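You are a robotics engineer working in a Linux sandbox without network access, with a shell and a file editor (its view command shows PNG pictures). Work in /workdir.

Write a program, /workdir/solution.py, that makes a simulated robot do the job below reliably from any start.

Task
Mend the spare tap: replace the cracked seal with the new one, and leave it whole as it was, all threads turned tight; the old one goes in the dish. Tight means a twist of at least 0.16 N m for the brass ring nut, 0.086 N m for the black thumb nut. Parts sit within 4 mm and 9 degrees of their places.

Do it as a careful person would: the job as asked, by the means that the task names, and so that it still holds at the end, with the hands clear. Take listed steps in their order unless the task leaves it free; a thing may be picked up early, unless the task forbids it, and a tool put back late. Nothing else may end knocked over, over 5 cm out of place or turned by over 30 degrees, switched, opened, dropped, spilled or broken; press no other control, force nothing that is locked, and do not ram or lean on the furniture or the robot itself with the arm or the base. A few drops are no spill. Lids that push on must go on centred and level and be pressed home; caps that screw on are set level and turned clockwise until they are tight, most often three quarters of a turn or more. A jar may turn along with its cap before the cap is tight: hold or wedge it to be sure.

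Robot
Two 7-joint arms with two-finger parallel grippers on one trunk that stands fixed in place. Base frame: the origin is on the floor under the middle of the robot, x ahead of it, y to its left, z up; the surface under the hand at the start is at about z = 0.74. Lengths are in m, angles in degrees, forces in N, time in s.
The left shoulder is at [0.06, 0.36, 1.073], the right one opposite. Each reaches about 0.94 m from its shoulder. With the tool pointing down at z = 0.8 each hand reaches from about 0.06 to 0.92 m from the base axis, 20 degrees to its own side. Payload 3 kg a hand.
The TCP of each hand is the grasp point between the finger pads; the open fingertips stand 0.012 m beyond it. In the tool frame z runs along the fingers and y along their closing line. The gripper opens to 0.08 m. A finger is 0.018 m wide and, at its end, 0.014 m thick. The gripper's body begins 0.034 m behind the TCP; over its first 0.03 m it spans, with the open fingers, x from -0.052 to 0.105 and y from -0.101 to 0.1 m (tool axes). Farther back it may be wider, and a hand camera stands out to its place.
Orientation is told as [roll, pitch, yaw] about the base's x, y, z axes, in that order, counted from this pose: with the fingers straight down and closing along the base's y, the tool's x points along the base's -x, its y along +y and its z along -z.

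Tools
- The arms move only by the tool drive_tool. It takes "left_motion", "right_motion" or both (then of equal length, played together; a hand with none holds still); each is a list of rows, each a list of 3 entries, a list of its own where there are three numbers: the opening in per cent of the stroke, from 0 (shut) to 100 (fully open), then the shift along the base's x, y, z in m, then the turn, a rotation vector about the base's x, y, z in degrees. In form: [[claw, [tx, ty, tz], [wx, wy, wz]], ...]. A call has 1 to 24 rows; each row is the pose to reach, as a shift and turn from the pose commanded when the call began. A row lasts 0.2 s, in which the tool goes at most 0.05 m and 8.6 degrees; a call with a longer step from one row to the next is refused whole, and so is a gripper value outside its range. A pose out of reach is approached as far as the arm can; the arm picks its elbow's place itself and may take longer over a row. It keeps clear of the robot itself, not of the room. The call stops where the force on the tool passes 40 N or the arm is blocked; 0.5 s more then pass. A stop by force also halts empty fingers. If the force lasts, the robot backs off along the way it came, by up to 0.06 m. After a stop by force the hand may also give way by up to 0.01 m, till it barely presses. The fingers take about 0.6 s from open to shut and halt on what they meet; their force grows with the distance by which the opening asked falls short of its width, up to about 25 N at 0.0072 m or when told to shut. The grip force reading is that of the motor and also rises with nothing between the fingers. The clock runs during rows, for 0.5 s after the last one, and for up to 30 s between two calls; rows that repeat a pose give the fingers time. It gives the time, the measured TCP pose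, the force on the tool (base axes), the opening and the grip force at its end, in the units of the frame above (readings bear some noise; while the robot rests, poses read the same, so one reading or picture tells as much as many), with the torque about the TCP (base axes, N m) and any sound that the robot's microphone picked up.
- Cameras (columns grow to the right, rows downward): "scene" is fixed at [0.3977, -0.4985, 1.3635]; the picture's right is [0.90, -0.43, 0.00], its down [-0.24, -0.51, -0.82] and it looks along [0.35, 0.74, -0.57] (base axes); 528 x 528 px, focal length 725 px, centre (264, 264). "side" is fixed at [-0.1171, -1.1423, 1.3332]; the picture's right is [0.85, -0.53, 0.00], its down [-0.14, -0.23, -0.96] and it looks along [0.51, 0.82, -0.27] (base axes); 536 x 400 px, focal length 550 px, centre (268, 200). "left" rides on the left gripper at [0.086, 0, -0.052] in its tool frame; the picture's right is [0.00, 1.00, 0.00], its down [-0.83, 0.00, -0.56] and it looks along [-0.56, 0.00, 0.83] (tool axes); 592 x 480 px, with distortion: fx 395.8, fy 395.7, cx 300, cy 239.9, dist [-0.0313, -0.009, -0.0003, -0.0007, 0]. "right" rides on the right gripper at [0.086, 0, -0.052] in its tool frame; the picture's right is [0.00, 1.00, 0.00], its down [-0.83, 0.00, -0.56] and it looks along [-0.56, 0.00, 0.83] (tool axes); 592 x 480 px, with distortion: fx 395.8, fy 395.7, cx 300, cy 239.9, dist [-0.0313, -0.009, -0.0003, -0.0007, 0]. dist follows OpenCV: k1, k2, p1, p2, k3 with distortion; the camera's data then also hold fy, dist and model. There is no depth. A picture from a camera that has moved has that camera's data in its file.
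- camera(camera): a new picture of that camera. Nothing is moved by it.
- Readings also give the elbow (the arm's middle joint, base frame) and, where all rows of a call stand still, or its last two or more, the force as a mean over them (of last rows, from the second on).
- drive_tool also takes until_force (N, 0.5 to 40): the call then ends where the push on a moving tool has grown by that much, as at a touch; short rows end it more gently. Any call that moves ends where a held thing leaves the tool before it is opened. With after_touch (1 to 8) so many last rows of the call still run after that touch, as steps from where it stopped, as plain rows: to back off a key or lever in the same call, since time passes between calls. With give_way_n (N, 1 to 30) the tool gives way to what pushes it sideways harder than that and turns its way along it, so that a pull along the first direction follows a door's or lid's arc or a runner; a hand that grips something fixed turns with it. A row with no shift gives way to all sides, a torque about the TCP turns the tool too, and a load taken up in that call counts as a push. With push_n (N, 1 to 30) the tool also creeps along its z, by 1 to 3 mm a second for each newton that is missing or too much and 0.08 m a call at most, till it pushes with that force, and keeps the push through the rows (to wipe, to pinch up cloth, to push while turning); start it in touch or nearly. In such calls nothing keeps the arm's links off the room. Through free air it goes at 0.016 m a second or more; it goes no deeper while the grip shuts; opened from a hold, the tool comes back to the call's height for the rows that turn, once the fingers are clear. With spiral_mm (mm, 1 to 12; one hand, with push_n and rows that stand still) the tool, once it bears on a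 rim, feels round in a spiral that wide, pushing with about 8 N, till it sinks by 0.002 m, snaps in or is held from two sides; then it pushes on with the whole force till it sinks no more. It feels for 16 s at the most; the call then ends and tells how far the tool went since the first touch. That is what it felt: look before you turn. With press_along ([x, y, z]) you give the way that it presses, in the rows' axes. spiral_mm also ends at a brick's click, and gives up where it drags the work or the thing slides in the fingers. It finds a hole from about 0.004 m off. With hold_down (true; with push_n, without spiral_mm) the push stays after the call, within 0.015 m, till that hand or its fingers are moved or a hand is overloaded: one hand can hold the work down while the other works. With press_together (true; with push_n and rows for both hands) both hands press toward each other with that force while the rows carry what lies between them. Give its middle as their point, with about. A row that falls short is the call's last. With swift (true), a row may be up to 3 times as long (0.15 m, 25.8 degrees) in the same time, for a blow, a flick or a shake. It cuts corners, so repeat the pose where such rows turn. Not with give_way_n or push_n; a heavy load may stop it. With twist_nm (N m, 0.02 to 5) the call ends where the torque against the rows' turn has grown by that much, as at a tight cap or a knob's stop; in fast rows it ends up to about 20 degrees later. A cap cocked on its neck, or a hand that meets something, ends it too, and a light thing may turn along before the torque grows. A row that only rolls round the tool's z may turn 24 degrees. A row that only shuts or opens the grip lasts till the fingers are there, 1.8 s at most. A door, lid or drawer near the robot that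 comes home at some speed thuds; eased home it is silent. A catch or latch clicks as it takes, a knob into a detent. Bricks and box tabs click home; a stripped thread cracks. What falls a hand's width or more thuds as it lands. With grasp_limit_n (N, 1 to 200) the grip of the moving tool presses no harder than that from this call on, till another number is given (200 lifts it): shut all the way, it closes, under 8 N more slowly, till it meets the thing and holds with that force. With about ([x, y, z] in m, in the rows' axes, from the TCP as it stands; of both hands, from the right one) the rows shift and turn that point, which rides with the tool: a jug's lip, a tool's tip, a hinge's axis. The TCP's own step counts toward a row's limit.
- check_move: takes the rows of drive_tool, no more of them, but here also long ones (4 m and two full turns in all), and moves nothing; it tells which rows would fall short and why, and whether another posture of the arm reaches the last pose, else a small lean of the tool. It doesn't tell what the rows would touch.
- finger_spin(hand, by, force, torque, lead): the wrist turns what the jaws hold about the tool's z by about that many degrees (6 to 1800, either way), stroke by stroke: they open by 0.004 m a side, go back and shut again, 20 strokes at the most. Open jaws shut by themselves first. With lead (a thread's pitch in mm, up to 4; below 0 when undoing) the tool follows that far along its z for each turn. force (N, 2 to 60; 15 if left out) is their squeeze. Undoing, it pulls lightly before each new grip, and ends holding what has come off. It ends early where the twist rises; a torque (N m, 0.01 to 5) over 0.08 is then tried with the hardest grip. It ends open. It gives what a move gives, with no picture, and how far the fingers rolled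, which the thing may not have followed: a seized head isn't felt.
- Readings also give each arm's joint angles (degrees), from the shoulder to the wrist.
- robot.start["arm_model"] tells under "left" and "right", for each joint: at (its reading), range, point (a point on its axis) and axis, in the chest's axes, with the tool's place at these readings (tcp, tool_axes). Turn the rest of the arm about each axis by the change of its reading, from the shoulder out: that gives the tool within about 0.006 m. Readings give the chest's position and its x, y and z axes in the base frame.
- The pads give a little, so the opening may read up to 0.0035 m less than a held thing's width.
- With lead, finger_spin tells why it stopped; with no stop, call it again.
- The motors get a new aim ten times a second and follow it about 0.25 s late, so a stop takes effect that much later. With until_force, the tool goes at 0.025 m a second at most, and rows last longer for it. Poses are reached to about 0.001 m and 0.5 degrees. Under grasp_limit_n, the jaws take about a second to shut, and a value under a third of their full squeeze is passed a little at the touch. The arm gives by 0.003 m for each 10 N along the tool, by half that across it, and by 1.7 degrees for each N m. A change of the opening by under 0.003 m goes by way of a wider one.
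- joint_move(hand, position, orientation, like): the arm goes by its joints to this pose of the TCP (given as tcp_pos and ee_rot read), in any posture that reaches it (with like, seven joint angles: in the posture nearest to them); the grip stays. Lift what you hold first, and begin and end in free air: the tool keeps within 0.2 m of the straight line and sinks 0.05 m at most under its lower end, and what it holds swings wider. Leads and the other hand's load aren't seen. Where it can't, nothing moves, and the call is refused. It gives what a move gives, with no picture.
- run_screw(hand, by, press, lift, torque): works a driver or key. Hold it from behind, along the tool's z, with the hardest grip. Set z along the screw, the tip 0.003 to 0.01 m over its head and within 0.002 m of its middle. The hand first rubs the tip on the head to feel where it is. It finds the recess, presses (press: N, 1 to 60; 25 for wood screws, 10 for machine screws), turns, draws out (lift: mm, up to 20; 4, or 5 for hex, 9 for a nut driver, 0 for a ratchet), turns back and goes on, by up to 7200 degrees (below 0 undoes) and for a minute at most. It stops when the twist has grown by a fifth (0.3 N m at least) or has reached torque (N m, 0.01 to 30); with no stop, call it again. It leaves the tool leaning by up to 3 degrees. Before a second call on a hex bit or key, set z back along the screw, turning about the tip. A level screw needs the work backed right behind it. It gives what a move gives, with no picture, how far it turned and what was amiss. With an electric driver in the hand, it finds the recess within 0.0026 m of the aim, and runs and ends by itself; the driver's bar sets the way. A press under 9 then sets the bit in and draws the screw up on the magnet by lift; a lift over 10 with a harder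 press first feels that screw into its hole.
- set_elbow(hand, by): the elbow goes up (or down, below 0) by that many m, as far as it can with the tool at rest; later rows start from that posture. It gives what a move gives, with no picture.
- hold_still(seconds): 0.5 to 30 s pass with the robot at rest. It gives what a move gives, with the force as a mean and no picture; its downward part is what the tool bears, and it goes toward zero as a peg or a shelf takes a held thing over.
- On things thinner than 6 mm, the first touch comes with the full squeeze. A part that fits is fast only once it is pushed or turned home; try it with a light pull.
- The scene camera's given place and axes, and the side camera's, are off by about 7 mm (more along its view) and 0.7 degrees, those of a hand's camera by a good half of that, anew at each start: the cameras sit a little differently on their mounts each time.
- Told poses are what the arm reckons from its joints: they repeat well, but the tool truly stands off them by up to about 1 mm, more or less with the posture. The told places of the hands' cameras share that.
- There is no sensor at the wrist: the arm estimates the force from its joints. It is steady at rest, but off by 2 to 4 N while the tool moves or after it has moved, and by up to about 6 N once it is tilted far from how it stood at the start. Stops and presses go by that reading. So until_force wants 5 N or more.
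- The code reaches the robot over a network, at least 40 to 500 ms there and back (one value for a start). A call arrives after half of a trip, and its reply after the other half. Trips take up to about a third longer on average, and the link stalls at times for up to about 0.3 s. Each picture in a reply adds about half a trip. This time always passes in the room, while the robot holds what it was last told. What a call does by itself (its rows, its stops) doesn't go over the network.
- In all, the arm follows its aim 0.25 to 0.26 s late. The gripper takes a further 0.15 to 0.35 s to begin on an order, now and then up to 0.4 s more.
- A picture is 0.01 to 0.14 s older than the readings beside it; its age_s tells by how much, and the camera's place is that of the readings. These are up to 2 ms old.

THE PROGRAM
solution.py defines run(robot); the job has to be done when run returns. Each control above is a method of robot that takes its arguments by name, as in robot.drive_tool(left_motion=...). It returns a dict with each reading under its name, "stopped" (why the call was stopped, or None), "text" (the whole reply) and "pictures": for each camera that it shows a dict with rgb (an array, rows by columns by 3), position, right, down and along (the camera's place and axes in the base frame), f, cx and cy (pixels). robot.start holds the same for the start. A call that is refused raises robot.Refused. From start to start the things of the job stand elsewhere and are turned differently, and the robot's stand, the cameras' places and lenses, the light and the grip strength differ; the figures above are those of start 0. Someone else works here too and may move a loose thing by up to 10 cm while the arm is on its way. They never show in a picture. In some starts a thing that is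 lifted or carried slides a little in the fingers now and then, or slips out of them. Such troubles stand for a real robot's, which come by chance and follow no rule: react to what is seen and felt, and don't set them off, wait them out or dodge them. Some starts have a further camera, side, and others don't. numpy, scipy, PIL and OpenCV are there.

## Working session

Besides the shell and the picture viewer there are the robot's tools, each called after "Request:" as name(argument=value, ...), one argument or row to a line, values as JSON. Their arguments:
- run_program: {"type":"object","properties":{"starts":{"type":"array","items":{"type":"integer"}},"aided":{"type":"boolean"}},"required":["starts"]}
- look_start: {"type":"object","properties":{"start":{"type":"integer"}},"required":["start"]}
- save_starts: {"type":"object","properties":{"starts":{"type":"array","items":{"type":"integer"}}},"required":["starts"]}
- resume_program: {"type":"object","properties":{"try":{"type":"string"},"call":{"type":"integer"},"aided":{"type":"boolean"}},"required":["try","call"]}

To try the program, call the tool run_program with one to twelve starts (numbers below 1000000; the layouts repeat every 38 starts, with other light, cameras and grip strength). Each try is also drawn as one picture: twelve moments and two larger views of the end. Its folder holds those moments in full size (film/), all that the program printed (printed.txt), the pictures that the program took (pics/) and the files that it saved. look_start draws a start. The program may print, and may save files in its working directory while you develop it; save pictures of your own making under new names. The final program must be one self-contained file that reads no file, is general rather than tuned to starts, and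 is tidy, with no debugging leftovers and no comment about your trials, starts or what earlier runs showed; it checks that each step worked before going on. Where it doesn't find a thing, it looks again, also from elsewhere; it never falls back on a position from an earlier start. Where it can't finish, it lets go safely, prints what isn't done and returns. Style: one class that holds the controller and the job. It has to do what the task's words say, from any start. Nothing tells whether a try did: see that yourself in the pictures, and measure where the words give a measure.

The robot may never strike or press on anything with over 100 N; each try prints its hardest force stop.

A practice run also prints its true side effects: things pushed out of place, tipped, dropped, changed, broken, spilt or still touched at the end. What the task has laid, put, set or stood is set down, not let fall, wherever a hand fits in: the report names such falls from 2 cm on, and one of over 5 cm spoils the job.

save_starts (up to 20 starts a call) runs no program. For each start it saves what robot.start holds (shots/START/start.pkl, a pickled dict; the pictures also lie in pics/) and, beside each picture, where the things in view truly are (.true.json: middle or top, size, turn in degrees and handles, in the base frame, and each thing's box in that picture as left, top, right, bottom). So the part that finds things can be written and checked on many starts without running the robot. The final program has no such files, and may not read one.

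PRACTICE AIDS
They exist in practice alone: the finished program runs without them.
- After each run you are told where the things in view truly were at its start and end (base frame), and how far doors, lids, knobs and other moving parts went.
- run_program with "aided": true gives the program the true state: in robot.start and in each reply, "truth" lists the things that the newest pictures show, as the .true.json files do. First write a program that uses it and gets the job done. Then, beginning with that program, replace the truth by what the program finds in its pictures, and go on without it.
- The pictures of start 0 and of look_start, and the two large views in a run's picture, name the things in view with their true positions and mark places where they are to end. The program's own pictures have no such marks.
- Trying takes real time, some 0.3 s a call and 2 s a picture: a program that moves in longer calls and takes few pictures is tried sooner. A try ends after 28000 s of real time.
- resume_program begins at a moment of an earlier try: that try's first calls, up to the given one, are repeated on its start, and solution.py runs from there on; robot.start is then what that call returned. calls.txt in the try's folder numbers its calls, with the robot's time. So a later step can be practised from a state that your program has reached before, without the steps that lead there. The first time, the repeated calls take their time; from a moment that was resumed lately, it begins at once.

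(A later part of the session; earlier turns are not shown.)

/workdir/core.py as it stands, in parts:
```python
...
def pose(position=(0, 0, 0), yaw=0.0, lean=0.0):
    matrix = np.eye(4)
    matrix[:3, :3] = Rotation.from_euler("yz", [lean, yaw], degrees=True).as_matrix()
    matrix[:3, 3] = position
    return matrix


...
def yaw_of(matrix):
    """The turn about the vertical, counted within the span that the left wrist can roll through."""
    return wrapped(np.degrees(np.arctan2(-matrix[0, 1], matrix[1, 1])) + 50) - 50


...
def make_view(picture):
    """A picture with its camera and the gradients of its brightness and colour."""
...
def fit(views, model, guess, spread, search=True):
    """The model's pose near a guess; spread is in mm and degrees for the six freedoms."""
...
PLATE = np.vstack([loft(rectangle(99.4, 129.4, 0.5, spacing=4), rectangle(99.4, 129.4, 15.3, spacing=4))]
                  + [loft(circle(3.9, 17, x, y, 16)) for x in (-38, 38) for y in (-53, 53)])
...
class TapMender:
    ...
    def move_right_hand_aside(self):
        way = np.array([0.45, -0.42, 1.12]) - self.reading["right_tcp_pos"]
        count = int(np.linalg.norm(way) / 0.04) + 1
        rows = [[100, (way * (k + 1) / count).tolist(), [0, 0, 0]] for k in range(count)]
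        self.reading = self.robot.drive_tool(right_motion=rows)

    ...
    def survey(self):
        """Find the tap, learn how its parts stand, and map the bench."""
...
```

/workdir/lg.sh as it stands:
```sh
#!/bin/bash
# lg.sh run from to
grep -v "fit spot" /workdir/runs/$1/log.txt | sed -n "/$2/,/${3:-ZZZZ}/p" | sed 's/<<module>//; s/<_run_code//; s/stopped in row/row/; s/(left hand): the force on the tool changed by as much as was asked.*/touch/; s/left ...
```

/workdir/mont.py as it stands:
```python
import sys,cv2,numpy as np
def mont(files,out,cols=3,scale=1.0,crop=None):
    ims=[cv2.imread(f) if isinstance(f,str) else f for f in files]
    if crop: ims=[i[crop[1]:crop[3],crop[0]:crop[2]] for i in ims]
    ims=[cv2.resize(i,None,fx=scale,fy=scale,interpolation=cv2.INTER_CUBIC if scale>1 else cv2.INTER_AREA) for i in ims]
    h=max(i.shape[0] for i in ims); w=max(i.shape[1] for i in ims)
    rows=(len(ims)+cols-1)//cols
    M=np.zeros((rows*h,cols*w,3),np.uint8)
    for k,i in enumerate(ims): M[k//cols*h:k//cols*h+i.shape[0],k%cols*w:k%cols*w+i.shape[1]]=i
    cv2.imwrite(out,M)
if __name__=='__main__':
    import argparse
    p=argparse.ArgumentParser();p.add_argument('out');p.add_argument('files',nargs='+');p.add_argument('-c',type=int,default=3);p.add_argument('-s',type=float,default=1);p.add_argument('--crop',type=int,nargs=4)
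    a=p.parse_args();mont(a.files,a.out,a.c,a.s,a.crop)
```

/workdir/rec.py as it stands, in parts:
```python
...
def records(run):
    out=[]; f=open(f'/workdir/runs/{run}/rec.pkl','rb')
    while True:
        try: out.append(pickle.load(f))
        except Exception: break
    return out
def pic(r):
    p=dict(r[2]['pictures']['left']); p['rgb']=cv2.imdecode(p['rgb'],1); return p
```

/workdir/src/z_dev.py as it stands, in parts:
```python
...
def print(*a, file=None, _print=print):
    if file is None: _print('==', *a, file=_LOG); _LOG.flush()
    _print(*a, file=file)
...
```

```bash
cd /workdir && for s in 24 8 2; do echo "=== $s"; W=230 ./lg.sh 030_start$s "take off the ring" "nowhere\|in the way" | grep -v "search" | head -48; done
```

```text
=== 24
== take off the ring nut
#73 306s move n13 p[795.7 114.9 909] r[-0.1 -0.2 0.1] F[1 -3 -1] Tz0.00 w66 
#74 LOOK look<take_from_post<remove
 fit match RING [795.8 115.4 826.9] y-0 t0.8 q0.46 d[0.1 0.3 0.6]
 fit match RING [795.8 115.5 826.8] y0.6 t0.8 q0.46 d[0.1 0.4 0.5]
 fit match RING [795.8 115.4 826.9] y-0.6 t0.8 q0.45 d[0 0.2 0.6]
 fit match RING [795.9 115.3 825.6] y28.7 t0.8 q0.15 d[0.1 0.2 -0.7]
#75 308s move n4 p[795.9 115.3 860.6] r[-0.1 -0.2 0.1] F[1 -1 -3] Tz0.08 w66 
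#76 310s feel n6 p[795.8 115.3 840.9] r[-0.1 -0.2 0.1] F[2 -4 1] Tz0.18 w66 
#77 383s spin by=-1200 lead=-1.5 p[794.9 113.6 843.5] r[-0.4 0.5 90.4] F[1 -2 1] Tz-0.04 w67.6 ['fingers rolled: -810'] 
 T ring nut [795 115 836] y0 t0 f0.83
#78 448s spin by=-1200 lead=-1.5 p[794.8 114.5 845.9] r[-1 0.3 90.5] F[1 -4 1] Tz0.04 w67.6 ['fingers rolled: -720'] 
 T ring nut [795 115 839] y0 t0 f0.833
#79 513s spin by=-1200 lead=-1.5 p[794.9 115.1 848.2] r[-0.5 -0.4 90.9] F[2 -3 1] Tz0.09 w67.6 ['fingers rolled: -720'] 
 T ring nut [795 115 841] y1 t0 f0.835
#80 536s spin by=-1200 lead=-1.5 p[794.6 114.7 849] r[0.3 0.3 -77.2] F[2 -2 -0] Tz-0.05 w67.1 ['fingers rolled: -7'] STOP it turns too hard, or the strokes slip, at about 1.48 N m
 T ring nut [795 115 841] y3 t0 f0.835
#81 569s spin by=-1200 lead=-1.5 p[772.6 144.4 846.6] r[0.2 0.6 -84.6] F[0 -1 -0] Tz0.06 w0 ['fingers rolled: -44'] STOP the grip shut on nothing
 T ring nut [795 115 841] y32 t0 f0.835
== the ring nut slipped out of the fingers
#82 571s set_opening<back_off n1 p[772.7 146.6 846.7] r[0.2 0.7 -84.4] F[-0 2 1] Tz0.10 w12 
 T ring nut [795 115 841] y15 t0 f0.835
#83 575s back_off n10 until=20 p[772.3 143.8 939.8] r[0.2 0.6 -84.6] F[3 -3 -1] Tz0.01 w12 
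 T ring nut [795 115 841] y17 t0 f0.835
#84 579s move n16 p[605.6 204.6 1030.6] r[0 -0.1 -0.4] F[2 -2 0] Tz-0.02 w12 
#86 582s move n8 p[625.9 14.5 999.6] r[-0.2 0.3 0.2] F[1 -3 -1] Tz0.10 w12 
#88 586s move n15 p[705.9 335.4 990.3] r[-0.1 0 -90.1] F[2 -2 -0] Tz0.19 w12 
#90 591s move n15 p[705.9 114.6 990.1] r[-0.1 0.1 -179.9] F[2 -2 0] Tz-0.06 w12 
#92 595s move n15 p[705.4 45.2 990] r[0.1 0 -90.2] F[1 -3 0] Tz-0.01 w12 
#94 600s move n15 p[745.4 375 990.2] r[0 0 -0.1] F[0 -2 0] Tz0.01 w12 
#96 602s move n7 p[625.8 395.4 1001] r[0 0 -0.2] F[1 -2 0] Tz-0.01 w12 
== the ring nut is nowhere to be seen
== Not done: take off the ring nut; take off the spout; take off the old seal; put the old seal in the dish; fit the new seal; fit the spout; fit the ring nut; fit the dome; fit the handle; fit the thumb nut
#148 697s set_opening n1 p[625.9 394.1 1000.2] r[0.1 -0.1 0] F[1 -2 0] Tz0.05 w60.1 
#149 698s back_off<withdraw n1 until=20 p[625.9 394.1 1000.2] r[0.1 -0.1 0] F[2 -2 0] Tz0.06 w60.1 
#150 699s set_opening<withdraw n1 p[625.9 394.1 1000.2] r[0.1 -0.1 0] F[-0 -2 1] Tz0.05 w80.1 
#151 701s move n8 p[499.9 300.5 1060.6] r[-0.2 0.3 0.1] F[2 -3 1] Tz0.11 w80.1 
tap [795.7 115.1 740.3] y-0 t0 mount [1.7 -2.3 1.7] {'handle': '[795.7 115.1 852.3] y-180.6 t0', 'spout': '[795.7 115.1 780.3] y-125.2 t0'}
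== real 980s cpu 43s sim 701s calls 151
=== 8
== take off the ring nut
#73 311s move n11 p[795.5 115.4 910] r[0.2 0 0.1] F[1 -2 -2] Tz-0.05 w67 
#74 LOOK look<take_from_post<remove
 fit match RING [795.6 115.9 827.2] y-0.1 t0.7 q0.51 d[0.1 0.3 0.2]
 fit match RING [795.6 115.9 827.2] y0.3 t0.8 q0.50 d[0.1 0.3 0.2]
 fit match RING [795.6 115.8 827.2] y-0.4 t0.7 q0.51 d[0.1 0.3 0.2]
 fit match RING [795.6 115.8 826.2] y29.8 t0.7 q0.16 d[0 0.2 -0.8]
#75 313s move n4 p[795.3 115.8 860.8] r[0.2 0 -0.3] F[1 -0 -2] Tz-0.02 w67 
#76 314s feel n5 p[795.9 115.8 840.8] r[0.2 0 -0.3] F[-1 -2 -0] Tz-0.18 w67 
#77 392s spin by=-1200 lead=-1.5 p[795.4 114.4 846.1] r[-0.7 0.4 91.3] F[-0 -2 -2] Tz-0.13 w67.6 ['fingers rolled: -811'] 
 T ring nut [795 115 836] y1 t0 f0.83
#78 460s spin by=-1200 lead=-1.5 p[795.4 115 849.4] r[-1 0.1 91.8] F[1 -1 -2] Tz-0.06 w67.6 ['fingers rolled: -720'] 
 T ring nut [795 115 839] y2 t0 f0.833
#79 528s spin by=-1200 lead=-1.5 p[795.5 114.5 852.8] r[-0.9 -0.1 92.9] F[1 -2 -1] Tz-0.07 w67.6 ['fingers rolled: -720'] 
 T ring nut [795 115 841] y3 t0 f0.835
#80 560s spin by=-1200 lead=-1.5 p[795.6 114 852.7] r[0.4 0 -78.1] F[-1 -1 -2] Tz-0.14 w68.3 ['fingers rolled: -13'] STOP it turns too hard, or the strokes slip, at about 2.12 N m
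 T ring nut [795 115 841] y4 t0 f0.835
#81 582s spin by=-1200 lead=-1.5 p[795.7 114.1 852.5] r[0.2 0 -77.5] F[1 -2 -1] Tz-0.06 w71.4 ['fingers rolled: -13'] STOP it turns too hard, or the strokes slip, at about 2.11 N m
== the ring nut does not come undone
#82 584s set_opening<back_off n1 p[795.7 114.1 852.5] r[0.2 0 -77.5] F[2 -1 -1] Tz-0.07 w80 
#83 588s back_off n9 until=20 p[795.2 114.5 941] r[0.2 0 -77.5] F[1 -3 -2] Tz-0.06 w80 
#84 591s move n13 p[794.6 115.8 910.1] r[0 0.1 0] F[-0 -2 -2] Tz-0.16 w66 
#85 LOOK look<take_from_post<remove
 fit match RING [795.3 115.5 825] y2.6 t1.1 q0.16 d[-0.2 -0.1 -2]
 fit match RING [795.2 116.6 824.6] y13.6 t1 q0.19 d[-0.4 1 -2.4]
 fit match RING [795 116 824.1] y-19.2 t1.6 q0.23 d[-0.6 0.4 -2.9]
 fit match RING [795.4 115.4 826.3] y33.1 t1.8 q0.24 d[-0.2 -0.2 -0.7]
#86 594s move n7 p[795.7 115.6 860.9] r[0.1 0.1 -26.9] F[1 -2 -0] Tz0.03 w66 
#87 595s feel n5 p[795.7 115.5 841] r[0.1 0.1 -26.9] F[0 -2 -1] Tz-0.07 w66 
#88 617s spin by=-1200 lead=-1.5 p[795.6 114.5 841.8] r[0.2 -0.1 -16.2] F[0 -2 -1] Tz-0.08 w68.3 ['fingers rolled: -11'] STOP it turns too hard, or the strokes slip, at about 2.23 N m
#89 640s spin by=-1200 lead=-1.5 p[795.8 115 842.2] r[0 -0.1 -15.8] F[0 -2 -2] Tz-0.24 w72.1 ['fingers rolled: -11'] STOP it turns too hard, or the strokes slip, at about 2.24 N m
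#90 663s spin by=-1200 lead=-1.5 p[793.6 115.5 842] r[0.3 -0.4 -13.6] F[1 -2 -1] Tz-0.21 w71.6 ['fingers rolled: -13'] STOP it turns too hard, or the strokes slip, at about 1.28 N m
#91 694s spin by=-1200 lead=-1.5 p[766.6 96.3 839.5] r[-0.3 -0.2 38.9] F[0 -2 -1] Tz0.08 w0 ['fingers rolled: -57'] STOP the grip shut on nothing
 T ring nut [795 115 841] y-12 t0 f0.835
== the ring nut slipped out of the fingers
#92 695s set_opening<back_off n1 p[766.6 96.3 839.5] r[-0.3 -0.2 38.9] F[0 -2 -1] Tz0.08 w12 
#93 699s back_off n11 until=20 p[766.1 96.5 940.2] r[-0.3 -0.2 38.9] F[2 -2 -2] Tz-0.19 w12 
#94 702s move n10 p[605.1 206.3 1030.5] r[0.1 0 -0.2] F[1 -2 -2] Tz-0.11 w12 
#96 705s move n8 p[625.4 15.5 1001.3] r[0.1 -0.1 -0.2] F[3 -2 -0] Tz-0.11 w12 
#98 710s move n12 p[838.2 192.1 910.1] r[0 -0.1 -12.2] F[1 -3 -2] Tz0.03 w12 
 fit match RING [914.2 172.6 740.9] y16.1 t0 q0.14 d[-2.4 -2.6 -0.1]
 fit match RING [917.7 171.7 741.1] y33.6 t0 q0.17 d[1.1 -3.6 0.1]
 fit match RING [914.1 175.4 740.9] y1.9 t0 q0.14 d[-2.5 0.2 -0.1]
 fit match RING [914.1 175.4 740.8] y46 t0 q0.13 d[-2.5 0.1 -0.1]
#100 714s move n15 p[706 335.3 991.4] r[0 0 -89.9] F[1 -2 -1] Tz-0.26 w12 
#102 718s move n15 p[706.1 115.5 990.6] r[-0.3 0.1 -179.8] F[0 -1 -3] Tz-0.04 w12 
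#104 723s move n15 p[705 45.8 991.2] r[-0.1 0.2 -90.2] F[2 -3 -1] Tz-0.19 w12 
#106 727s move n14 p[804.2 110 910.5] r[0.1 0 -18.7] F[2 -2 -4] Tz-0.12 w12 
=== 2
== take off the ring nut
#73 315s move n11 p[796.2 115 909.3] r[-0.1 0.1 0.2] F[-2 -1 -2] Tz0.06 w65.9 
#74 LOOK look<take_from_post<remove
 fit match RING [796.3 115.1 826.1] y0.3 t0.3 q0.49 d[0.2 0.1 -0.2]
 fit match RING [796.3 115.1 826.1] y0.6 t0.3 q0.49 d[0.2 0.1 -0.2]
 fit match RING [796.3 115.1 826.1] y-0.2 t0.3 q0.50 d[0.2 0.1 -0.2]
 fit match RING [796.4 114.9 825.7] y32.3 t0.5 q0.14 d[0.3 -0.1 -0.6]
#75 317s move n4 p[795.9 114.9 860.4] r[-0.1 0.2 -0.3] F[-0 -1 -4] Tz-0.16 w65.9 
#76 319s feel n6 p[796 115 840] r[-0.1 0.2 -0.3] F[-2 1 -2] Tz0.05 w65.9 
#77 395s spin by=-1200 lead=-1.5 p[795 114.9 843.8] r[0 0.7 90.7] F[-1 1 -3] Tz-0.09 w67.5 ['fingers rolled: -811'] 
 T ring nut [795 115 836] y1 t0 f0.83
#78 462s spin by=-1200 lead=-1.5 p[795.2 115 846.1] r[-0.9 0.3 91] F[0 -1 -2] Tz-0.23 w67.5 ['fingers rolled: -720'] 
 T ring nut [795 115 839] y1 t0 f0.833
#79 529s spin by=-1200 lead=-1.5 p[795 114.5 849.5] r[-0.5 -0.2 92] F[-2 -2 -3] Tz-0.06 w67.8 ['fingers rolled: -720'] 
 T ring nut [795 115 841] y2 t0 f0.835
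#80 561s spin by=-1200 lead=-1.5 p[795.1 115.2 849.8] r[0.2 0.1 -77.3] F[-4 -1 -4] Tz-0.21 w67.8 ['fingers rolled: -12'] STOP it turns too hard, or the strokes slip, at about 2.01 N m
 T ring nut [795 115 841] y4 t0 f0.835
#81 582s spin by=-1200 lead=-1.5 p[795.2 115.3 850.5] r[0 0.1 -76.9] F[-1 -0 -5] Tz-0.13 w71.7 ['fingers rolled: -11'] STOP it turns too hard, or the strokes slip, at about 2.00 N m
== the ring nut does not come undone
#82 584s set_opening<back_off n1 p[795.2 115.4 850.5] r[0 0.1 -76.9] F[-1 0 -5] Tz-0.14 w79.7 
#83 588s back_off n9 until=20 p[794.7 114.8 940.4] r[0 0.1 -76.9] F[-3 -0 -4] Tz-0.21 w79.7 
#84 591s move n13 p[795.9 115.1 908.5] r[0.1 -0.1 0] F[-1 -1 -2] Tz-0.04 w66.6 
#85 LOOK look<take_from_post<remove
 fit match RING [795.5 115.2 822.9] y-1.3 t0.5 q0.18 d[-0.6 0.2 -3.4]
 fit match RING [795.8 115.7 824.8] y12.2 t1 q0.16 d[-0.3 0.7 -1.5]
 fit match RING [795.4 115.2 823] y-20.6 t0.7 q0.22 d[-0.7 0.2 -3.3]
 fit match RING [796 114.9 825.1] y32.7 t2 q0.24 d[-0.2 -0.1 -1.2]
#86 594s move n7 p[796.1 115.1 860.3] r[0.2 -0.2 -27] F[-3 -1 -2] Tz-0.08 w66.6 
#87 596s feel n6 p[795.7 115 840.3] r[0.1 -0.1 -27] F[-2 -1 -2] Tz-0.06 w66.6 
#88 617s spin by=-1200 lead=-1.5 p[795.4 115 840.5] r[-0.1 -0.5 -16.5] F[-2 -0 -3] Tz-0.09 w68.2 ['fingers rolled: -11'] STOP it turns too hard, or the strokes slip, at about 2.10 N m
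#89 639s spin by=-1200 lead=-1.5 p[797.5 113.9 841.4] r[0.1 -1.3 -13.3] F[-3 0 -4] Tz-0.31 w73 ['fingers rolled: -12'] STOP it turns too hard, or the strokes slip, at about 1.19 N m
#90 657s spin by=-1200 lead=-1.5 p[795.6 117.7 847.3] r[-1.1 -0.2 86.6] F[-2 -1 -6] Tz-0.20 w44.5 ['fingers rolled: -101'] STOP it has come off its thread and is still held
 T ring nut [795 115 847] y57 t1 f0.84
#91 658s close_on n1 grasp=200 p[795.6 117.7 848.1] r[-1.1 -0.2 86.6] F[-2 -1 -6] Tz-0.28 w44.5 
 T ring nut [795 115 848] y57 t1 f0.841
#92 661s take_from_post<remove n13 until=14 p[795.8 118.4 910.2] r[-1.1 -0.2 86.6] F[-1 -0 -3] Tz-0.31 w44.5 
 T ring nut [795 115 910] y57 t1 f0.903
#93 666s move n15 p[595.7 425.4 830.8] r[-0.3 -0.1 -0.1] F[-1 -1 -4] Tz-0.30 w44.5 
 T ring nut [592 425 830] y-30 t1 f0.824
#94 LOOK look<set_down<park
 T ring nut [593 425 830] y-30 t1 f0.824
 fit match RING [596 425.9 816.1] y0.4 t0.2 q0.08 d[0.3 0.5 0.1]
 fit match RING [596.5 424.8 816.2] y14.9 t0.4 q0.09 d[0.8 -0.5 0.2]
 fit match RING [595.5 426.1 816] y-15.1 t0.3 q0.07 d[-0.2 0.8 0]
 fit match RING [594.8 424.4 816.1] y29 t0.3 q0.10 d[-0.9 -1 0.1]
 fit match RING [593.8 425.4 824.9] y-0.3 t1.4 q0.71 d[-2 0.1 8.9]
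 fit match RING [593.8 425.4 824.8] y-0.2 t1.4 q0.70 d[-1.9 0.1 8.8]
 fit match RING [593.8 425.4 824.8] y-0.3 t1.4 q0.70 d[-1.9 0.1 8.8]
```

```bash
cd /workdir && for s in 36 0 5 10 13 14 15; do echo "=== $s"; W=230 ./lg.sh 030_start$s "take off the ring" "close_on" | grep -A1 "spin" | grep -v "^--"; done; for s in 24 0 5; do W=230 ./lg.sh 030_start$s "take off the thumb" "close_on" | grep -A1 "spin" | grep -v "^--"; done; grep -n "" runs/030_start24/calls.txt | sed -n 77,82p | cut -c1-250
```

```text
=== 36
#77 395s spin by=-1200 lead=-1.5 p[845 214 843.1] r[0 0.3 90.3] F[0 -0 1] Tz0.15 w67.6 ['fingers rolled: -810'] 
 T ring nut [845 215 836] y0 t0 f0.83
#78 460s spin by=-1200 lead=-1.5 p[845.1 214.6 846.9] r[-0.2 0.5 91.5] F[0 -0 -1] Tz0.03 w67.6 ['fingers rolled: -720'] 
 T ring nut [845 215 839] y1 t0 f0.833
#79 525s spin by=-1200 lead=-1.5 p[845.1 214.4 850.2] r[-0.5 -0.1 91.7] F[-0 -1 0] Tz0.13 w67.6 ['fingers rolled: -720'] 
 T ring nut [845 215 841] y2 t0 f0.835
#80 553s spin by=-1200 lead=-1.5 p[844.6 213.5 856.5] r[-0.8 -0.4 89.1] F[0 0 -2] Tz0.05 w44.4 ['fingers rolled: -181'] STOP it has come off its thread and is still held
 T ring nut [845 214 847] y118 t1 f0.841
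=== 0
#77 390s spin by=-1200 lead=-1.5 p[794.9 114.5 844.5] r[0.7 -0.2 90.1] F[-0 -1 -2] Tz-0.01 w67.6 ['fingers rolled: -811'] 
 T ring nut [795 115 836] y0 t0 f0.83
#78 453s spin by=-1200 lead=-1.5 p[795 115.4 847] r[0.5 0.2 91] F[-0 -2 -1] Tz0.06 w67.6 ['fingers rolled: -720'] 
 T ring nut [795 115 839] y1 t0 f0.833
#79 515s spin by=-1200 lead=-1.5 p[795.2 115.9 854.9] r[-0.2 0.5 91.8] F[0 -1 -2] Tz-0.06 w44.6 ['fingers rolled: -720'] STOP it has come off its thread and is still held
 T ring nut [795 115 847] y1 t1 f0.84
=== 5
#77 396s spin by=-1200 lead=-1.5 p[794.9 115.2 844] r[-0.3 0.1 90.7] F[1 1 -1] Tz-0.19 w67.6 ['fingers rolled: -871'] 
 T ring nut [795 115 836] y61 t0 f0.83
#78 459s spin by=-1200 lead=-1.5 p[794.9 115.6 846.6] r[0.1 -0.2 90.9] F[-1 -0 -2] Tz-0.11 w67.6 ['fingers rolled: -720'] 
 T ring nut [795 115 839] y61 t0 f0.833
#79 521s spin by=-1200 lead=-1.5 p[795.1 115.4 853.7] r[0.2 -0.1 90.8] F[-0 1 -0] Tz-0.27 w44.7 ['fingers rolled: -720'] STOP it has come off its thread and is still held
 T ring nut [795 116 847] y60 t1 f0.84
=== 10
#108 429s spin by=-1200 lead=-1.5 p[795.2 114.8 843.5] r[-0.3 -0.5 90.2] F[1 -0 0] Tz0.33 w67.7 ['fingers rolled: -810'] 
 T ring nut [795 115 836] y0 t0 f0.83
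#109 494s spin by=-1200 lead=-1.5 p[795.3 114.4 846.2] r[0.5 -0.2 90.9] F[2 -0 0] Tz0.19 w67.7 ['fingers rolled: -720'] 
 T ring nut [795 115 839] y1 t0 f0.833
#110 560s spin by=-1200 lead=-1.5 p[795.1 114.4 848.7] r[0.1 0.2 91.3] F[1 -1 1] Tz0.13 w67.7 ['fingers rolled: -720'] 
 T ring nut [795 115 841] y1 t0 f0.835
#111 582s spin by=-1200 lead=-1.5 p[795.2 114.3 848.6] r[-0.3 -0.1 -77.3] F[1 0 0] Tz0.16 w67.3 ['fingers rolled: -7'] STOP it turns too hard, or the strokes slip, at about 1.35 N m
 T ring nut [795 115 841] y3 t0 f0.835
#112 600s spin by=-1200 lead=-1.5 p[795.3 114.9 853.7] r[0.4 -0.3 91.8] F[1 -1 -0] Tz0.42 w44.4 ['fingers rolled: -171'] STOP it has come off its thread and is still held
 T ring nut [795 114 846] y122 t1 f0.84
=== 13
#77 413s spin by=-1200 lead=-1.5 p[794.8 115.3 843] r[-0.2 -0.5 90.6] F[2 3 -1] Tz-0.03 w67.5 ['fingers rolled: -691'] 
 T ring nut [795 115 835] y-119 t0 f0.829
#78 481s spin by=-1200 lead=-1.5 p[795 115.7 846.3] r[0.9 -0.6 91.4] F[1 1 -2] Tz0.01 w67.5 ['fingers rolled: -720'] 
 T ring nut [795 115 838] y-119 t0 f0.832
#79 548s spin by=-1200 lead=-1.5 p[794.9 116.1 850] r[0.4 -0.2 92.5] F[1 1 -1] Tz-0.04 w67.5 ['fingers rolled: -720'] 
 T ring nut [795 115 841] y-118 t0 f0.835
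#80 567s spin by=-1200 lead=-1.5 p[795 115.6 855.4] r[0.4 -0.2 92.5] F[0 -0 -1] Tz-0.09 w44.4 ['fingers rolled: -180'] STOP it has come off its thread and is still held
 T ring nut [795 116 846] y62 t1 f0.84
=== 14
#77 375s spin by=-1200 lead=-1.5 p[794.3 114 841.1] r[-0.3 -0.3 90.4] F[2 -0 1] Tz0.03 w67.7 ['fingers rolled: -691'] 
 T ring nut [795 115 835] y-119 t0 f0.829
#78 439s spin by=-1200 lead=-1.5 p[794.5 114.1 843.7] r[0.6 -0.3 91.1] F[1 1 -1] Tz0.13 w67.7 ['fingers rolled: -720'] 
 T ring nut [795 115 838] y-119 t0 f0.832
#79 505s spin by=-1200 lead=-1.5 p[794.4 113.6 846.4] r[0.4 -0.3 91.4] F[2 1 0] Tz0.03 w67.7 ['fingers rolled: -720'] 
 T ring nut [795 115 841] y-119 t0 f0.835
#80 524s spin by=-1200 lead=-1.5 p[793.9 115.4 852] r[0.4 -0.2 91.3] F[0 2 0] Tz-0.09 w44.8 ['fingers rolled: -180'] STOP it has come off its thread and is still held
 T ring nut [795 115 847] y61 t1 f0.84
=== 15
#77 393s spin by=-1200 lead=-1.5 p[795.6 214.7 844.2] r[-0.4 0 101.3] F[-2 0 -2] Tz0.00 w67.7 ['fingers rolled: -701'] 
 T ring nut [795 215 835] y-109 t0 f0.829
#78 462s spin by=-1200 lead=-1.5 p[795.4 215.8 847.3] r[0.3 -0.1 101.9] F[-2 -2 0] Tz0.11 w67.7 ['fingers rolled: -720'] 
 T ring nut [795 215 838] y-108 t0 f0.832
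#79 530s spin by=-1200 lead=-1.5 p[795.5 214.9 850.1] r[0 0.5 101.9] F[-1 -2 -1] Tz0.13 w67.7 ['fingers rolled: -720'] 
 T ring nut [795 215 841] y-108 t0 f0.835
#80 550s spin by=-1200 lead=-1.5 p[795.2 216 854.7] r[0 0.7 101.7] F[-2 0 -2] Tz0.01 w44.7 ['fingers rolled: -180'] STOP it has come off its thread and is still held
 T ring nut [795 215 846] y72 t1 f0.84
#35 128s spin by=-1200 lead=-1 p[794.9 114.3 880.2] r[-0.3 0.6 89.9] F[1 -3 1] Tz0.07 w32.2 ['fingers rolled: -840'] 
 T handle [761 115 857] y-90 t2 f0.849
#36 204s spin by=-1200 lead=-1 p[794.8 114.1 881.7] r[-0.5 0.7 90.3] F[1 -2 0] Tz-0.05 w32 ['fingers rolled: -900'] 
 T thumb nut [795 115 875] y-160 t0 f0.868
#37 247s spin by=-1200 lead=-1 p[794.6 115.1 888.4] r[-0.9 0.3 90.1] F[0 -2 1] Tz0.05 w20 ['fingers rolled: -540'] STOP it has come off its thread and is still held
 T thumb nut [795 115 881] y19 t1 f0.874
#35 133s spin by=-1200 lead=-1 p[794.8 115 881.4] r[-0.1 0.1 90.2] F[-0 0 -1] Tz0.01 w32.2 ['fingers rolled: -840'] 
 T thumb nut [795 115 873] y28 t0 f0.866
#36 206s spin by=-1200 lead=-1 p[795 115.1 883.9] r[-0.3 -0.3 90.3] F[-0 -1 -0] Tz0.08 w32.4 ['fingers rolled: -900'] 
 T thumb nut [795 115 875] y-155 t0 f0.868
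#37 250s spin by=-1200 lead=-1 p[795.2 115.4 891.4] r[-0.3 -0.4 90.8] F[0 -2 -2] Tz-0.03 w20.4 ['fingers rolled: -540'] STOP it has come off its thread and is still held
 T thumb nut [795 116 882] y25 t1 f0.875
#35 134s spin by=-1200 lead=-1 p[795.1 115 881.2] r[0 0.1 89.9] F[0 -1 -0] Tz-0.01 w32.3 ['fingers rolled: -840'] 
 T thumb nut [795 115 873] y27 t0 f0.866
#36 207s spin by=-1200 lead=-1 p[795 114.9 883.4] r[-0.2 0.6 90.2] F[0 -0 -1] Tz-0.01 w32.2 ['fingers rolled: -900'] 
 T thumb nut [795 115 875] y-154 t0 f0.868
#37 251s spin by=-1200 lead=-1 p[795.7 115.6 889.8] r[-0.3 0.3 90.3] F[0 0 -1] Tz-0.29 w20.2 ['fingers rolled: -540'] STOP it has come off its thread and is still held
 T thumb nut [795 115 881] y24 t1 f0.874
77:77 383.1 s finger_spin
78:78 447.6 s finger_spin
79:79 513.0 s finger_spin
80:80 535.8 s finger_spin
81:81 569.0 s finger_spin
82:82 570.7 s drive_tool
```

```bash
cd /workdir && cat rec.py && python3 -c "
from rec import *
R=records('030_start24')
for i in (79,80,81): print(i,R[i][0],R[i][1]); print(R[i][2]['text'][:900]); print()
"
```

```text
import pickle, cv2, numpy as np
def records(run):
    out=[]; f=open(f'/workdir/runs/{run}/rec.pkl','rb')
    while True:
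        try: out.append(pickle.load(f))
        except Exception: break
    return out
def pic(r):
    p=dict(r[2]['pictures']['left']); p['rgb']=cv2.imdecode(p['rgb'],1); return p
79 finger_spin {'hand': 'left', 'by': -1200, 'lead': -1.5}
time: 513.0
left_tcp_pos: [0.7949, 0.1151, 0.8482]
left_ee_rot: [-0.5, -0.4, 90.9]
left_contact_force: [1.9, -2.9, 0.6]
left_mean force: [0.95, -2.22, 0.01]
left_wrist_torque: [0.18, 0.3, 0.09]
left_grip_width: 0.0676
left_gripper_force: 0.1
left_joint angles: [27.0, 58.5, -14.0, 61.9, 13.0, 60.7, 104.1]
left_elbow: [0.346, 0.2358, 1.17]
right_tcp_pos: [0.4503, -0.4197, 1.1202]
right_ee_rot: [0.0, 0.0, -0.1]
right_contact_force: [0.9, -0.1, 1.5]
right_mean force: [0.89, -0.1, 1.4]
right_wrist_torque: [0.08, 0.06, -0.04]
right_grip_width: 0.0801
right_gripper_force: 0.1
right_joint angles: [-0.8, -29.2, -6.9, 140.2, -3.6, 68.9, -5.4]
right_elbow: [-0.0228, -0.369, 1.3891]
chest position: [0.0001, 0.0001, 1.0731]
chest axes: [[1.0, 0.0, 0.0], [0.0, 1.0, 0.0], [0.0, 0.0, 1.0]]
fingers rolled: -720.0
strokes: 5

80 finger_spin {'hand': 'left', 'by': -1200, 'lead': -1.5}
time: 535.8
left_tcp_pos: [0.7946, 0.1147, 0.849]
left_ee_rot: [0.3, 0.3, -77.2]
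left_contact_force: [1.9, -2.5, -0.1]
left_mean force: [2.62, -4.09, -1.0]
left_wrist_torque: [0.12, 0.37, -0.05]
left_grip_width: 0.0671
left_gripper_force: 0.0
left_joint angles: [10.5, 58.5, 13.3, 61.5, -13.4, 61.3, -53.1]
left_elbow: [0.3631, 0.2842, 1.1688]
right_tcp_pos: [0.4503, -0.4197, 1.1202]
right_ee_rot: [0.0, 0.0, -0.1]
right_contact_force: [-0.4, 0.8, 1.5]
right_mean force: [-0.31, 1.12, 1.61]
right_wrist_torque: [-0.05, -0.12, -0.06]
right_grip_width: 0.0801
right_gripper_force: 0.0
right_joint angles: [-0.8, -29.2, -6.9, 140.2, -3.6, 68.9, -5.4]
right_elbow: [-0.0228, -0.369, 1.3891]
chest position: [0.0001, 0.0001, 1.0731]
chest axes: [[1.0, 0.0, 0.0], [0.0, 1.0, 0.0], [0.0, 0.0, 1.0]]
fingers rolled: -7.0
strokes: 2
stopped: it turns too hard, or the strokes slip, at about 1.48 N m

81 finger_spin {'hand': 'left', 'by': -1200, 'lead': -1.5}
time: 569.0
left_tcp_pos: [0.7726, 0.1444, 0.8466]
left_ee_rot: [0.2, 0.6, -84.6]
left_contact_force: [0.5, -1.2, -0.1]
left_mean force: [0.78, -0.97, 0.3]
left_wrist_torque: [0.23, 0.22, 0.06]
left_grip_width: 0.0
left_gripper_force: 24.5
left_joint angles: [6.3, 51.7, 14.9, 74.7, -14.9, 55.5, -60.3]
left_elbow: [0.3527, 0.306, 1.206]
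right_tcp_pos: [0.4503, -0.4197, 1.1202]
right_ee_rot: [0.0, 0.0, -0.1]
right_contact_force: [-0.5, 1.1, 1.0]
right_mean force: [-0.43, 1.0, 1.01]
right_wrist_torque: [-0.08, -0.09, -0.06]
right_grip_width: 0.0801
right_gripper_force: 0.0
right_joint angles: [-0.8, -29.2, -6.9, 140.2, -3.6, 68.9, -5.4]
right_elbow: [-0.0228, -0.369, 1.3891]
chest position: [0.0001, 0.0001, 1.0731]
chest axes: [[1.0, 0.0, 0.0], [0.0, 1.0, 0.0], [0.0, 0.0, 1.0]]
fingers rolled: -44.0
strokes: 2
stopped: the grip shut on nothing
```

```bash
cd /workdir && cat > replay.py <<'EOF'
"""Replay a recorded run through core.TapMender (no robot)."""
import core, numpy as np, sys
from rec import *
class Done(Exception): pass
class Fake:
    class Refused(Exception): pass
    def __init__(s, run):
        s.R = records(run); s.start = s.R[0][2]; s.n = 0
    def __getattr__(s, name):
        def call(**kw):
            s.n += 1
            if s.n >= len(s.R) or s.R[s.n][0] != name: raise Done(f'{s.n} {name}')
            r = s.R[s.n]; rep = dict(r[2])
            if name == 'camera': rep['pictures'] = {'left': pic(r)}
            return rep
        return call
def surveyed(run, verbose=False):
    m = core.TapMender(Fake(run)); m.views = None
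    cal = m.calibrate; m.scores = []
    def c(views, model, doubt):
        q = cal(views, model, doubt); m.scores.append(round(q, 2)); m.views = views
        return q
    m.calibrate = c
    m.move_right_hand_aside()
    try: m.survey()
    except (RuntimeError, Done) as e: m.err = e
    else: m.err = None
    return m
if __name__ == '__main__':
    for run in sys.argv[1:]:
        m = surveyed(run); print(run, m.scores, np.round(m.tap[:3, 3] * 1e3, 1), np.round(m.mount[:3, 3] * 1e3, 1), [round(v.faint, 3) for v in m.views[:2]], m.err, flush=True)
EOF
timeout 550 python3 replay.py $(cd runs; ls -d 030_*)
```

```text
030_start0 [np.float64(0.57), np.float64(0.54), np.float64(0.55), np.float64(0.56)] [794.9 115.8 740.4] [-1.   0.6 -3. ] [0.008, 0.008] None
030_start10 [np.float64(0.32), np.float64(0.28), np.float64(0.24), np.float64(0.25)] [796.2 111.6 740.5] [1.1 0.  1.1] [0.009, 0.009] the pictures of the tap do not agree
030_start13 [np.float64(0.51), np.float64(0.5), np.float64(0.48), np.float64(0.49)] [793.5 115.8 739.7] [-1.6 -0.  -4.8] [0.009, 0.011] None
030_start14 [np.float64(0.56), np.float64(0.55), np.float64(0.55), np.float64(0.55)] [795.2 114.6 739.3] [ 0.3 -6.1  7.3] [0.009, 0.01] None
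030_start15 [np.float64(0.5), np.float64(0.47), np.float64(0.48), np.float64(0.49)] [796.1 214.7 741. ] [1.4 0.7 5.6] [0.013, 0.014] None
030_start2 [np.float64(0.52), np.float64(0.5), np.float64(0.5), np.float64(0.51)] [796.1 115.  740.3] [-0.9  3.8 -3.4] [0.008, 0.008] None
030_start24 [np.float64(0.57), np.float64(0.54), np.float64(0.52), np.float64(0.51)] [795.7 115.1 740.3] [ 1.7 -2.3  1.7] [0.008, 0.009] None
030_start3 [np.float64(0.41), np.float64(0.39), np.float64(0.32), np.float64(0.3)] [789.9 106.8 740.9] [-4.4 -1.9  3.2] [0.016, 0.019] the pictures of the tap do not agree
030_start36 [np.float64(0.45), np.float64(0.45), np.float64(0.49), np.float64(0.5)] [846.2 215.1 740.4] [-4.9 -0.1  1.8] [0.022, 0.022] None
030_start5 [np.float64(0.51), np.float64(0.49), np.float64(0.51), np.float64(0.53)] [796.2 115.7 740.3] [ 0.4  0.  -4.3] [0.009, 0.009] None
030_start6 [np.float64(0.36), np.float64(0.33), np.float64(0.28), np.float64(0.27)] [782.7 118.8 740.2] [ 4.2 -5.   3.7] [0.015, 0.015] the pictures of the tap do not agree
030_start8 [np.float64(0.47), np.float64(0.53), np.float64(0.5), np.float64(0.55)] [795.5 115.6 741. ] [-2.1  1.7  3.6] [0.008, 0.008] None
```

```bash
cd /workdir && cat vt.py | head -40 && cat > t10.py <<'EOF'
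import sys, core, numpy as np
from core import *
from rec import *
for run in sys.argv[1:]:
    R = records(run)
    cams = [r for r in R if r[0] == 'camera'][:12]
    T = [t for t in R[0][2]['truth'] if 'thumb' in t['name']] if not isinstance(R[0][2]['truth'], dict) else [t for t in R[0][2]['truth']['things'] if 'thumb' in t['name']]
    tap = pose([*T[0]['centre'][:2], 0.74])
    print(run, tap[:3, 3])
    for r in cams:
        v = make_view(pic(r))
        W, q = fit([v], PLATE, tap, (6, 6, 4, 0, 0, 2))
        W2, q2 = fit([v], PLATE, W, (2, 2, 2, 0, 0, 1))
        print('  ', np.round((W - tap)[:3, 3] * 1e3, 1), round(yaw_of(W), 1), round(q, 2), np.round((W2 - tap)[:3, 3] * 1e3, 1), round(q2, 2))
EOF
timeout 500 python3 t10.py 030_start3 030_start6 030_start10
```

```text
import sys,pickle,time
exec(open("/workdir/src/a_geom.py").read()+open("/workdir/src/b_models.py").read())
from mont import mont
np.set_printoptions(precision=2,suppress=True,linewidth=170)
def ld(f,corr=None):
    d=pickle.load(open(f,'rb')); v=make_view(d['pic']); v.rgb=d['pic']['rgb']; v.d=d
    s=d['state']; H=np.eye(4); H[:3,:3]=Rotation.from_euler('xyz',s['left_ee_rot'],degrees=True).as_matrix(); H[:3,3]=s['left_tcp_pos']; v.hand=H
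    if corr is not None: v.camera=v.told@nudged(np.eye(4),corr)
    T=d.get('truth') or []; T=T['things'] if isinstance(T,dict) else T
    v.truth={t['name']:t for t in T}
    return v
def draw(v,items,s=2,crop=True,pad=20,text=''):
    im=cv2.resize(v.rgb[...,::-1],None,fx=s,fy=s,interpolation=cv2.INTER_CUBIC)
    im=np.clip(255*(im/255.)**0.7,0,255).astype(np.uint8); allp=[]
    for m,W in items:
        p,_=visible(m,W,v.camera[:3,3]); uv=(project(v,placed(W,p))+0.5)*s-0.5; allp.append(uv)
        for u in uv: cv2.circle(im,(int(u[0]*16),int(u[1]*16)),12,(0,255,0),-1,cv2.LINE_AA,4)
    if crop:
        a=np.vstack(allp); lo=np.maximum(a.min(0)-pad*s,0).astype(int); hi=(a.max(0)+pad*s).astype(int); im=im[lo[1]:hi[1],lo[0]:hi[0]]
    im=cv2.rotate(im,cv2.ROTATE_180)
    if text: cv2.putText(im,text,(3,14),0,0.5,(0,255,255),1)
    return im
def sheet(ims,out,cols,W=None):
    W=W or 1800//cols
    ims=[cv2.resize(i,None,fx=min(W/i.shape[1],W/i.shape[0]),fy=min(W/i.shape[1],W/i.shape[0]),interpolation=cv2.INTER_AREA) for i in ims]
    rows=[]
    for k in range(0,len(ims),cols):
        h=max(i.shape[0] for i in ims[k:k+cols]); r=np.zeros((h,W*cols,3),np.uint8)
        for j,i in enumerate(ims[k:k+cols]): r[:i.shape[0],j*W:j*W+min(W,i.shape[1])]=i[:,:W]
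        rows.append(r)
    cv2.imwrite(out,np.vstack(rows))
def rz(pairs,r0,r1,z0,z1,d=0.1,xy=(0,0),S=3):
    "pairs: (view, pose). returns picture of circle scores"
    rs=np.arange(r0,r1,d); zs=np.arange(z1,z0,-d); out=np.zeros((len(zs),len(rs),3)); a=np.arange(0,360,5.); h=heading(a)
    for v,W in pairs:
        eye=(v.camera[:3,3]-W[:3,3])@W[:3,:3]-np.r_[xy,0]*MM; c=h@unit(eye*[1,1,0])
        for i,z in enumerate(zs):
            P=(rs[:,None,None]*h[None]+[xy[0],xy[1],z])*MM
            uv=project(v,placed(W,P)); t=unit(project(v,placed(W,P+heading(a+90)*1e-4))-uv); n=t@[[0,1],[-1,0]]
            def ac(uv):
030_start3 [0.795 0.115 0.74 ]
   [-7.8 -5.7  4.2] 0.1 0.54 [-8.1 -5.6  4.7] 0.54
   [-5.9 -5.4  1.4] -0.0 0.51 [-6.1 -5.6  1.8] 0.51
   [-7.8 -5.4  4.2] -0.1 0.54 [-8.1 -5.3  4.6] 0.54
   [-6.3 -6.3  3.6] -0.2 0.48 [-6.6 -6.1  3.9] 0.49
   [-6.7 -5.4  5.1] -0.0 0.41 [-7.  -5.   5.6] 0.41
   [-2.4  5.5  2.9] -0.1 0.49 [-2.6  5.8  3.3] 0.49
   [-1.8  4.9  3.4] -0.2 0.38 [-1.9  5.   3.8] 0.38
   [ 7.8  1.6 -0.5] -0.2 0.29 [ 7.8  1.6 -0.6] 0.29
   [8.2 0.9 4.3] -0.1 0.61 [8.2 0.9 4.3] 0.6
   [-2.1  0.8  4.3] -0.3 0.31 [-2.1  1.1  4.4] 0.32
   [-6.4 -5.   4. ] -0.2 0.55 [-6.4 -5.   4.1] 0.55
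   [ -0.7 -10.5   4.7] -0.2 0.47 [ -0.7 -10.6   4.8] 0.47
030_start6 [0.795 0.115 0.74 ]
   [-12.5   0.1   3.4] 0.6 0.52 [-13.7   0.2   4.3] 0.53
   [-11.4   0.3   2.8] 0.3 0.36 [-11.9   0.1   3.3] 0.36
   [-13.   -0.1   3.9] 0.2 0.5 [-13.4   0.    4.4] 0.5
   [-10.9  -2.3   1.4] 0.1 0.51 [-11.3  -2.    1.8] 0.51
   [-10.7  -2.5   1.6] 0.4 0.45 [-11.   -2.3   1.9] 0.45
   [-1.9 12.1  3. ] -0.2 0.48 [-2.1 12.5  3.5] 0.48
   [-1.4 13.3  4.8] -0.0 0.34 [-1.5 13.4  5.3] 0.35
   [10.8  2.4  1. ] -0.1 0.23 [10.8  2.6  1.3] 0.23
   [11.7  2.7  5.7] -0.0 0.63 [11.8  2.7  5.8] 0.62
   [-0.7 13.1  2.6] -0.2 0.46 [-1.8 13.2  6.1] 0.5
   [-11.9   0.    5.4] -0.1 0.55 [-11.9   0.    5.4] 0.55
   [-5.3 -9.9 -2.2] -0.2 0.42 [ -5.3 -10.   -2.4] 0.42
030_start10 [0.795 0.115 0.74 ]
   [-4.   2.7 13.4] 0.0 0.55 [-4.9  2.8 14.3] 0.56
   [-2.5  1.8 10.8] 0.6 0.45 [-3.1  1.5 11.6] 0.45
   [-2.6  2.  12.7] 0.3 0.54 [-3.3  2.2 13.5] 0.55
   [ 5.7 -3.4  5.2] -0.1 0.46 [ 6.  -3.5  5.1] 0.47
   [ 1.5 -1.5  8.1] 0.2 0.39 [ 1.  -0.9  9. ] 0.4
   [ 4.  -1.9  7.1] 0.8 0.48 [ 3.7 -1.3  7.9] 0.49
   [0.8 0.3 8.1] 0.3 0.38 [0.5 0.6 9.2] 0.39
   [-1.4  0.2  0.6] 0.1 0.34 [-1.4  0.2  0.6] 0.34
   [ 1.2 -2.8 10.7] 0.2 0.7 [ 1.3 -2.8 10.8] 0.7
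   [ 1.2  1.4 10.7] 0.1 0.54 [ 1.2  1.4 10.9] 0.53
   [-2.7  1.3 10.6] 0.2 0.54 [-2.7  1.3 10.7] 0.54
   [-2.4 -1.6  7.5] 0.5 0.38 [-3.9 -1.6 11.2] 0.48
```

```bash
cd /workdir && python3 -c "
from rec import *
R=records('030_start0')
ims=[cv2.rotate(pic(R[i])['rgb'][...,::-1],cv2.ROTATE_180) for i in (101,168,170)]
cv2.imwrite('tmp.png',np.hstack(ims))
"; ./lg.sh 030_start15 "fit the new seal" "fit the spout" | head -60
```

```text
== fit the new seal
#134 654s move n12 p[686.9 75.3 911.5] r[0 -0.1 -24.5] F[-2 -1 -2] Tz0.02 w15.9 
#135 LOOK look<inspect<locate
 fit match SEAL [705.2 67.4 740.2] y0 t0 q0.57 d[-0.1 0 -0.8]
#136 658s move n14 p[705.3 67.7 831.6] r[0 22.1 44.9] F[-3 -0 0] Tz0.14 w64.6 
#137 LOOK look<pick<fetch
 fit match SEAL [705.3 67.7 739.7] y45 t0 q0.50 d[0.1 0.4 -1.3]
#138 660s move n3 p[705.5 67.9 777.3] r[0 22.1 44.9] F[-0 0 -0] Tz0.17 w64.6 
 T new seal [667 11 745] y54 t0 f0.74
#139 662s feel n5 p[705.6 68 757.5] r[0 22.1 44.9] F[-2 -2 0] Tz0.14 w64.6 
 T new seal [662 3 744] y55 t0 f0.74
#140 663s close_on n1 grasp=200 p[705.7 68.1 757.6] r[0 22.1 44.9] F[-2 -2 0] Tz0.13 w0 
#141 665s set_opening n1 p[705.7 68.1 757.6] r[0 22.1 44.9] F[-2 -1 0] Tz0.17 w64.5 
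== the fingers shut at 0 mm, not on the new seal
#142 666s set_opening<back_off n1 p[705.7 68.1 757.6] r[0 22.1 44.9] F[-2 0 -0] Tz0.15 w76.4 
#143 674s back_off n19 until=20 p[705.7 68.1 940.5] r[0 22.1 44.9] F[-1 -0 -0] Tz0.02 w76.4 
#144 678s move n13 p[687.1 76 910.8] r[0 -0.2 -24.1] F[-3 0 -2] Tz0.06 w76.4 
#145 LOOK look<inspect<locate
 fit match SEAL [703.1 66 741] y45 t0 q0.05 d[-2.2 -1.8 -0]
#146 681s move n11 p[663.6 1.6 830.9] r[0 -18.2 -75] F[-2 2 -0] Tz0.02 w64.5 
#147 LOOK look<pick<fetch
 fit match SEAL [663.8 0.8 739.5] y-75 t0 q0.64 d[0.1 -1 -1.5]
#148 683s move n3 p[663.8 0.4 778.1] r[0 -18.2 -74.9] F[-3 -1 1] Tz0.24 w64.5 
#149 685s feel n6 p[662.7 0.1 757] r[0 -18.2 -75] F[-3 0 1] Tz0.25 w64.5 
#150 686s close_on n1 grasp=200 p[663 -0 757.3] r[0.1 -17.8 -75] F[-3 -0 1] Tz0.21 w48.2 
 T new seal [662 3 745] y54 t0 f0.74
#151 688s move n2 p[663.3 0.7 788] r[0.1 -17.8 -74.9] F[-2 -1 -0] Tz0.07 w48.2 
 T new seal [662 3 775] y54 t0 f0.771
#152 693s move n18 p[596.1 373.5 831.8] r[-0.2 -17.8 -20] F[-2 -2 -1] Tz0.07 w48.2 
 T new seal [593 374 819] y109 t0 f0.815
#153 LOOK look<set_down<park
 fit match SEAL [595.5 373.2 815.2] y-20.1 t0.4 q0.53 d[-0.4 -1.2 -0.2]
 fit match SEAL [595.5 373.2 815.2] y-20.1 t0.5 q0.53 d[-0.4 -1.3 -0.2]
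 fit match SEAL [595.5 373.2 815.2] y-20.1 t0.5 q0.53 d[0 -0 -0]
#154 695s move n3 p[596.1 374.8 782.1] r[0.1 -18.1 -20.1] F[-2 -1 -0] Tz0.06 w48.2 
 T new seal [593 375 770] y109 t0 f0.765
#155 697s feel n7 p[596.7 374.4 756.7] r[0.1 -18.1 -20.1] F[-2 1 -1] Tz-0.03 w48.2 STOP row 7 touch
 T new seal [593 375 745] y109 t0 f0.74
#156 699s set_opening n1 p[596.6 374.4 756.6] r[0.1 -18.1 -20.1] F[-2 1 -1] Tz-0.07 w65.3 
 T new seal [593 375 744] y109 t0 f0.74
#157 700s move n3 p[596.1 374.7 831.9] r[0.1 -18.1 -20] F[-3 -1 -1] Tz0.06 w65.3 
#158 LOOK look<park<fetch
 fit match SEAL [595.6 374.2 739.5] y-20.1 t0 q0.63 d[-0.6 -0 -1.5]
#159 706s move n24 p[592.9 379.1 904.1] r[0.2 49.8 120.1] F[-3 0 -1] Tz0.21 w65.3 
#160 707s move n3 p[593.5 378.4 829.8] r[0.1 49.9 120] F[-2 -1 -0] Tz0.10 w65.3 
#161 LOOK look<pick<fetch
 fit match SEAL [594.3 374.3 740] y120 t0 q0.58 d[-1.3 0.1 -1]
#162 709s move n3 p[591.6 378.1 777.1] r[0.1 50 120] F[-2 0 -0] Tz0.11 w65.3 
#163 711s feel n6 p[592 378.9 757.5] r[0 49.9 120] F[-3 -2 0] Tz0.31 w65.3 
#164 713s close_on n1 grasp=200 p[592 378.8 757.5] r[0 49.9 120] F[-3 -2 0] Tz0.35 w47.8 
 T new seal [593 375 745] y109 t0 f0.74
#165 714s move n2 p[592.2 379.1 787.5] r[0 49.9 120] F[-3 0 0] Tz0.22 w47.8 
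 T new seal [594 375 775] y109 t0 f0.77
#166 717s move n13 p[793.6 218.9 912.5] r[0.1 49.9 120.1] F[-1 -1 1] Tz0.11 w47.8 
 T new seal [795 215 900] y109 t0 f0.895
#167 LOOK look<lower_onto_post<put_on_post
 fit match SEAL [796.1 215 895] y120 t0.3 q0.58 d[0.2 0.6 -1]
 fit match SEAL [796.2 214.9 894.9] y120 t2.5 q0.60 d[0.3 0.5 -1.1]
 fit match SEAL [796.2 214.9 894.9] y120 t2.7 q0.59 d[0 -0 -0]
 fit post_offset POST [796.2 214.5 741] y0.1 t0 q0.62 d[0.1 -0.3 0]
```

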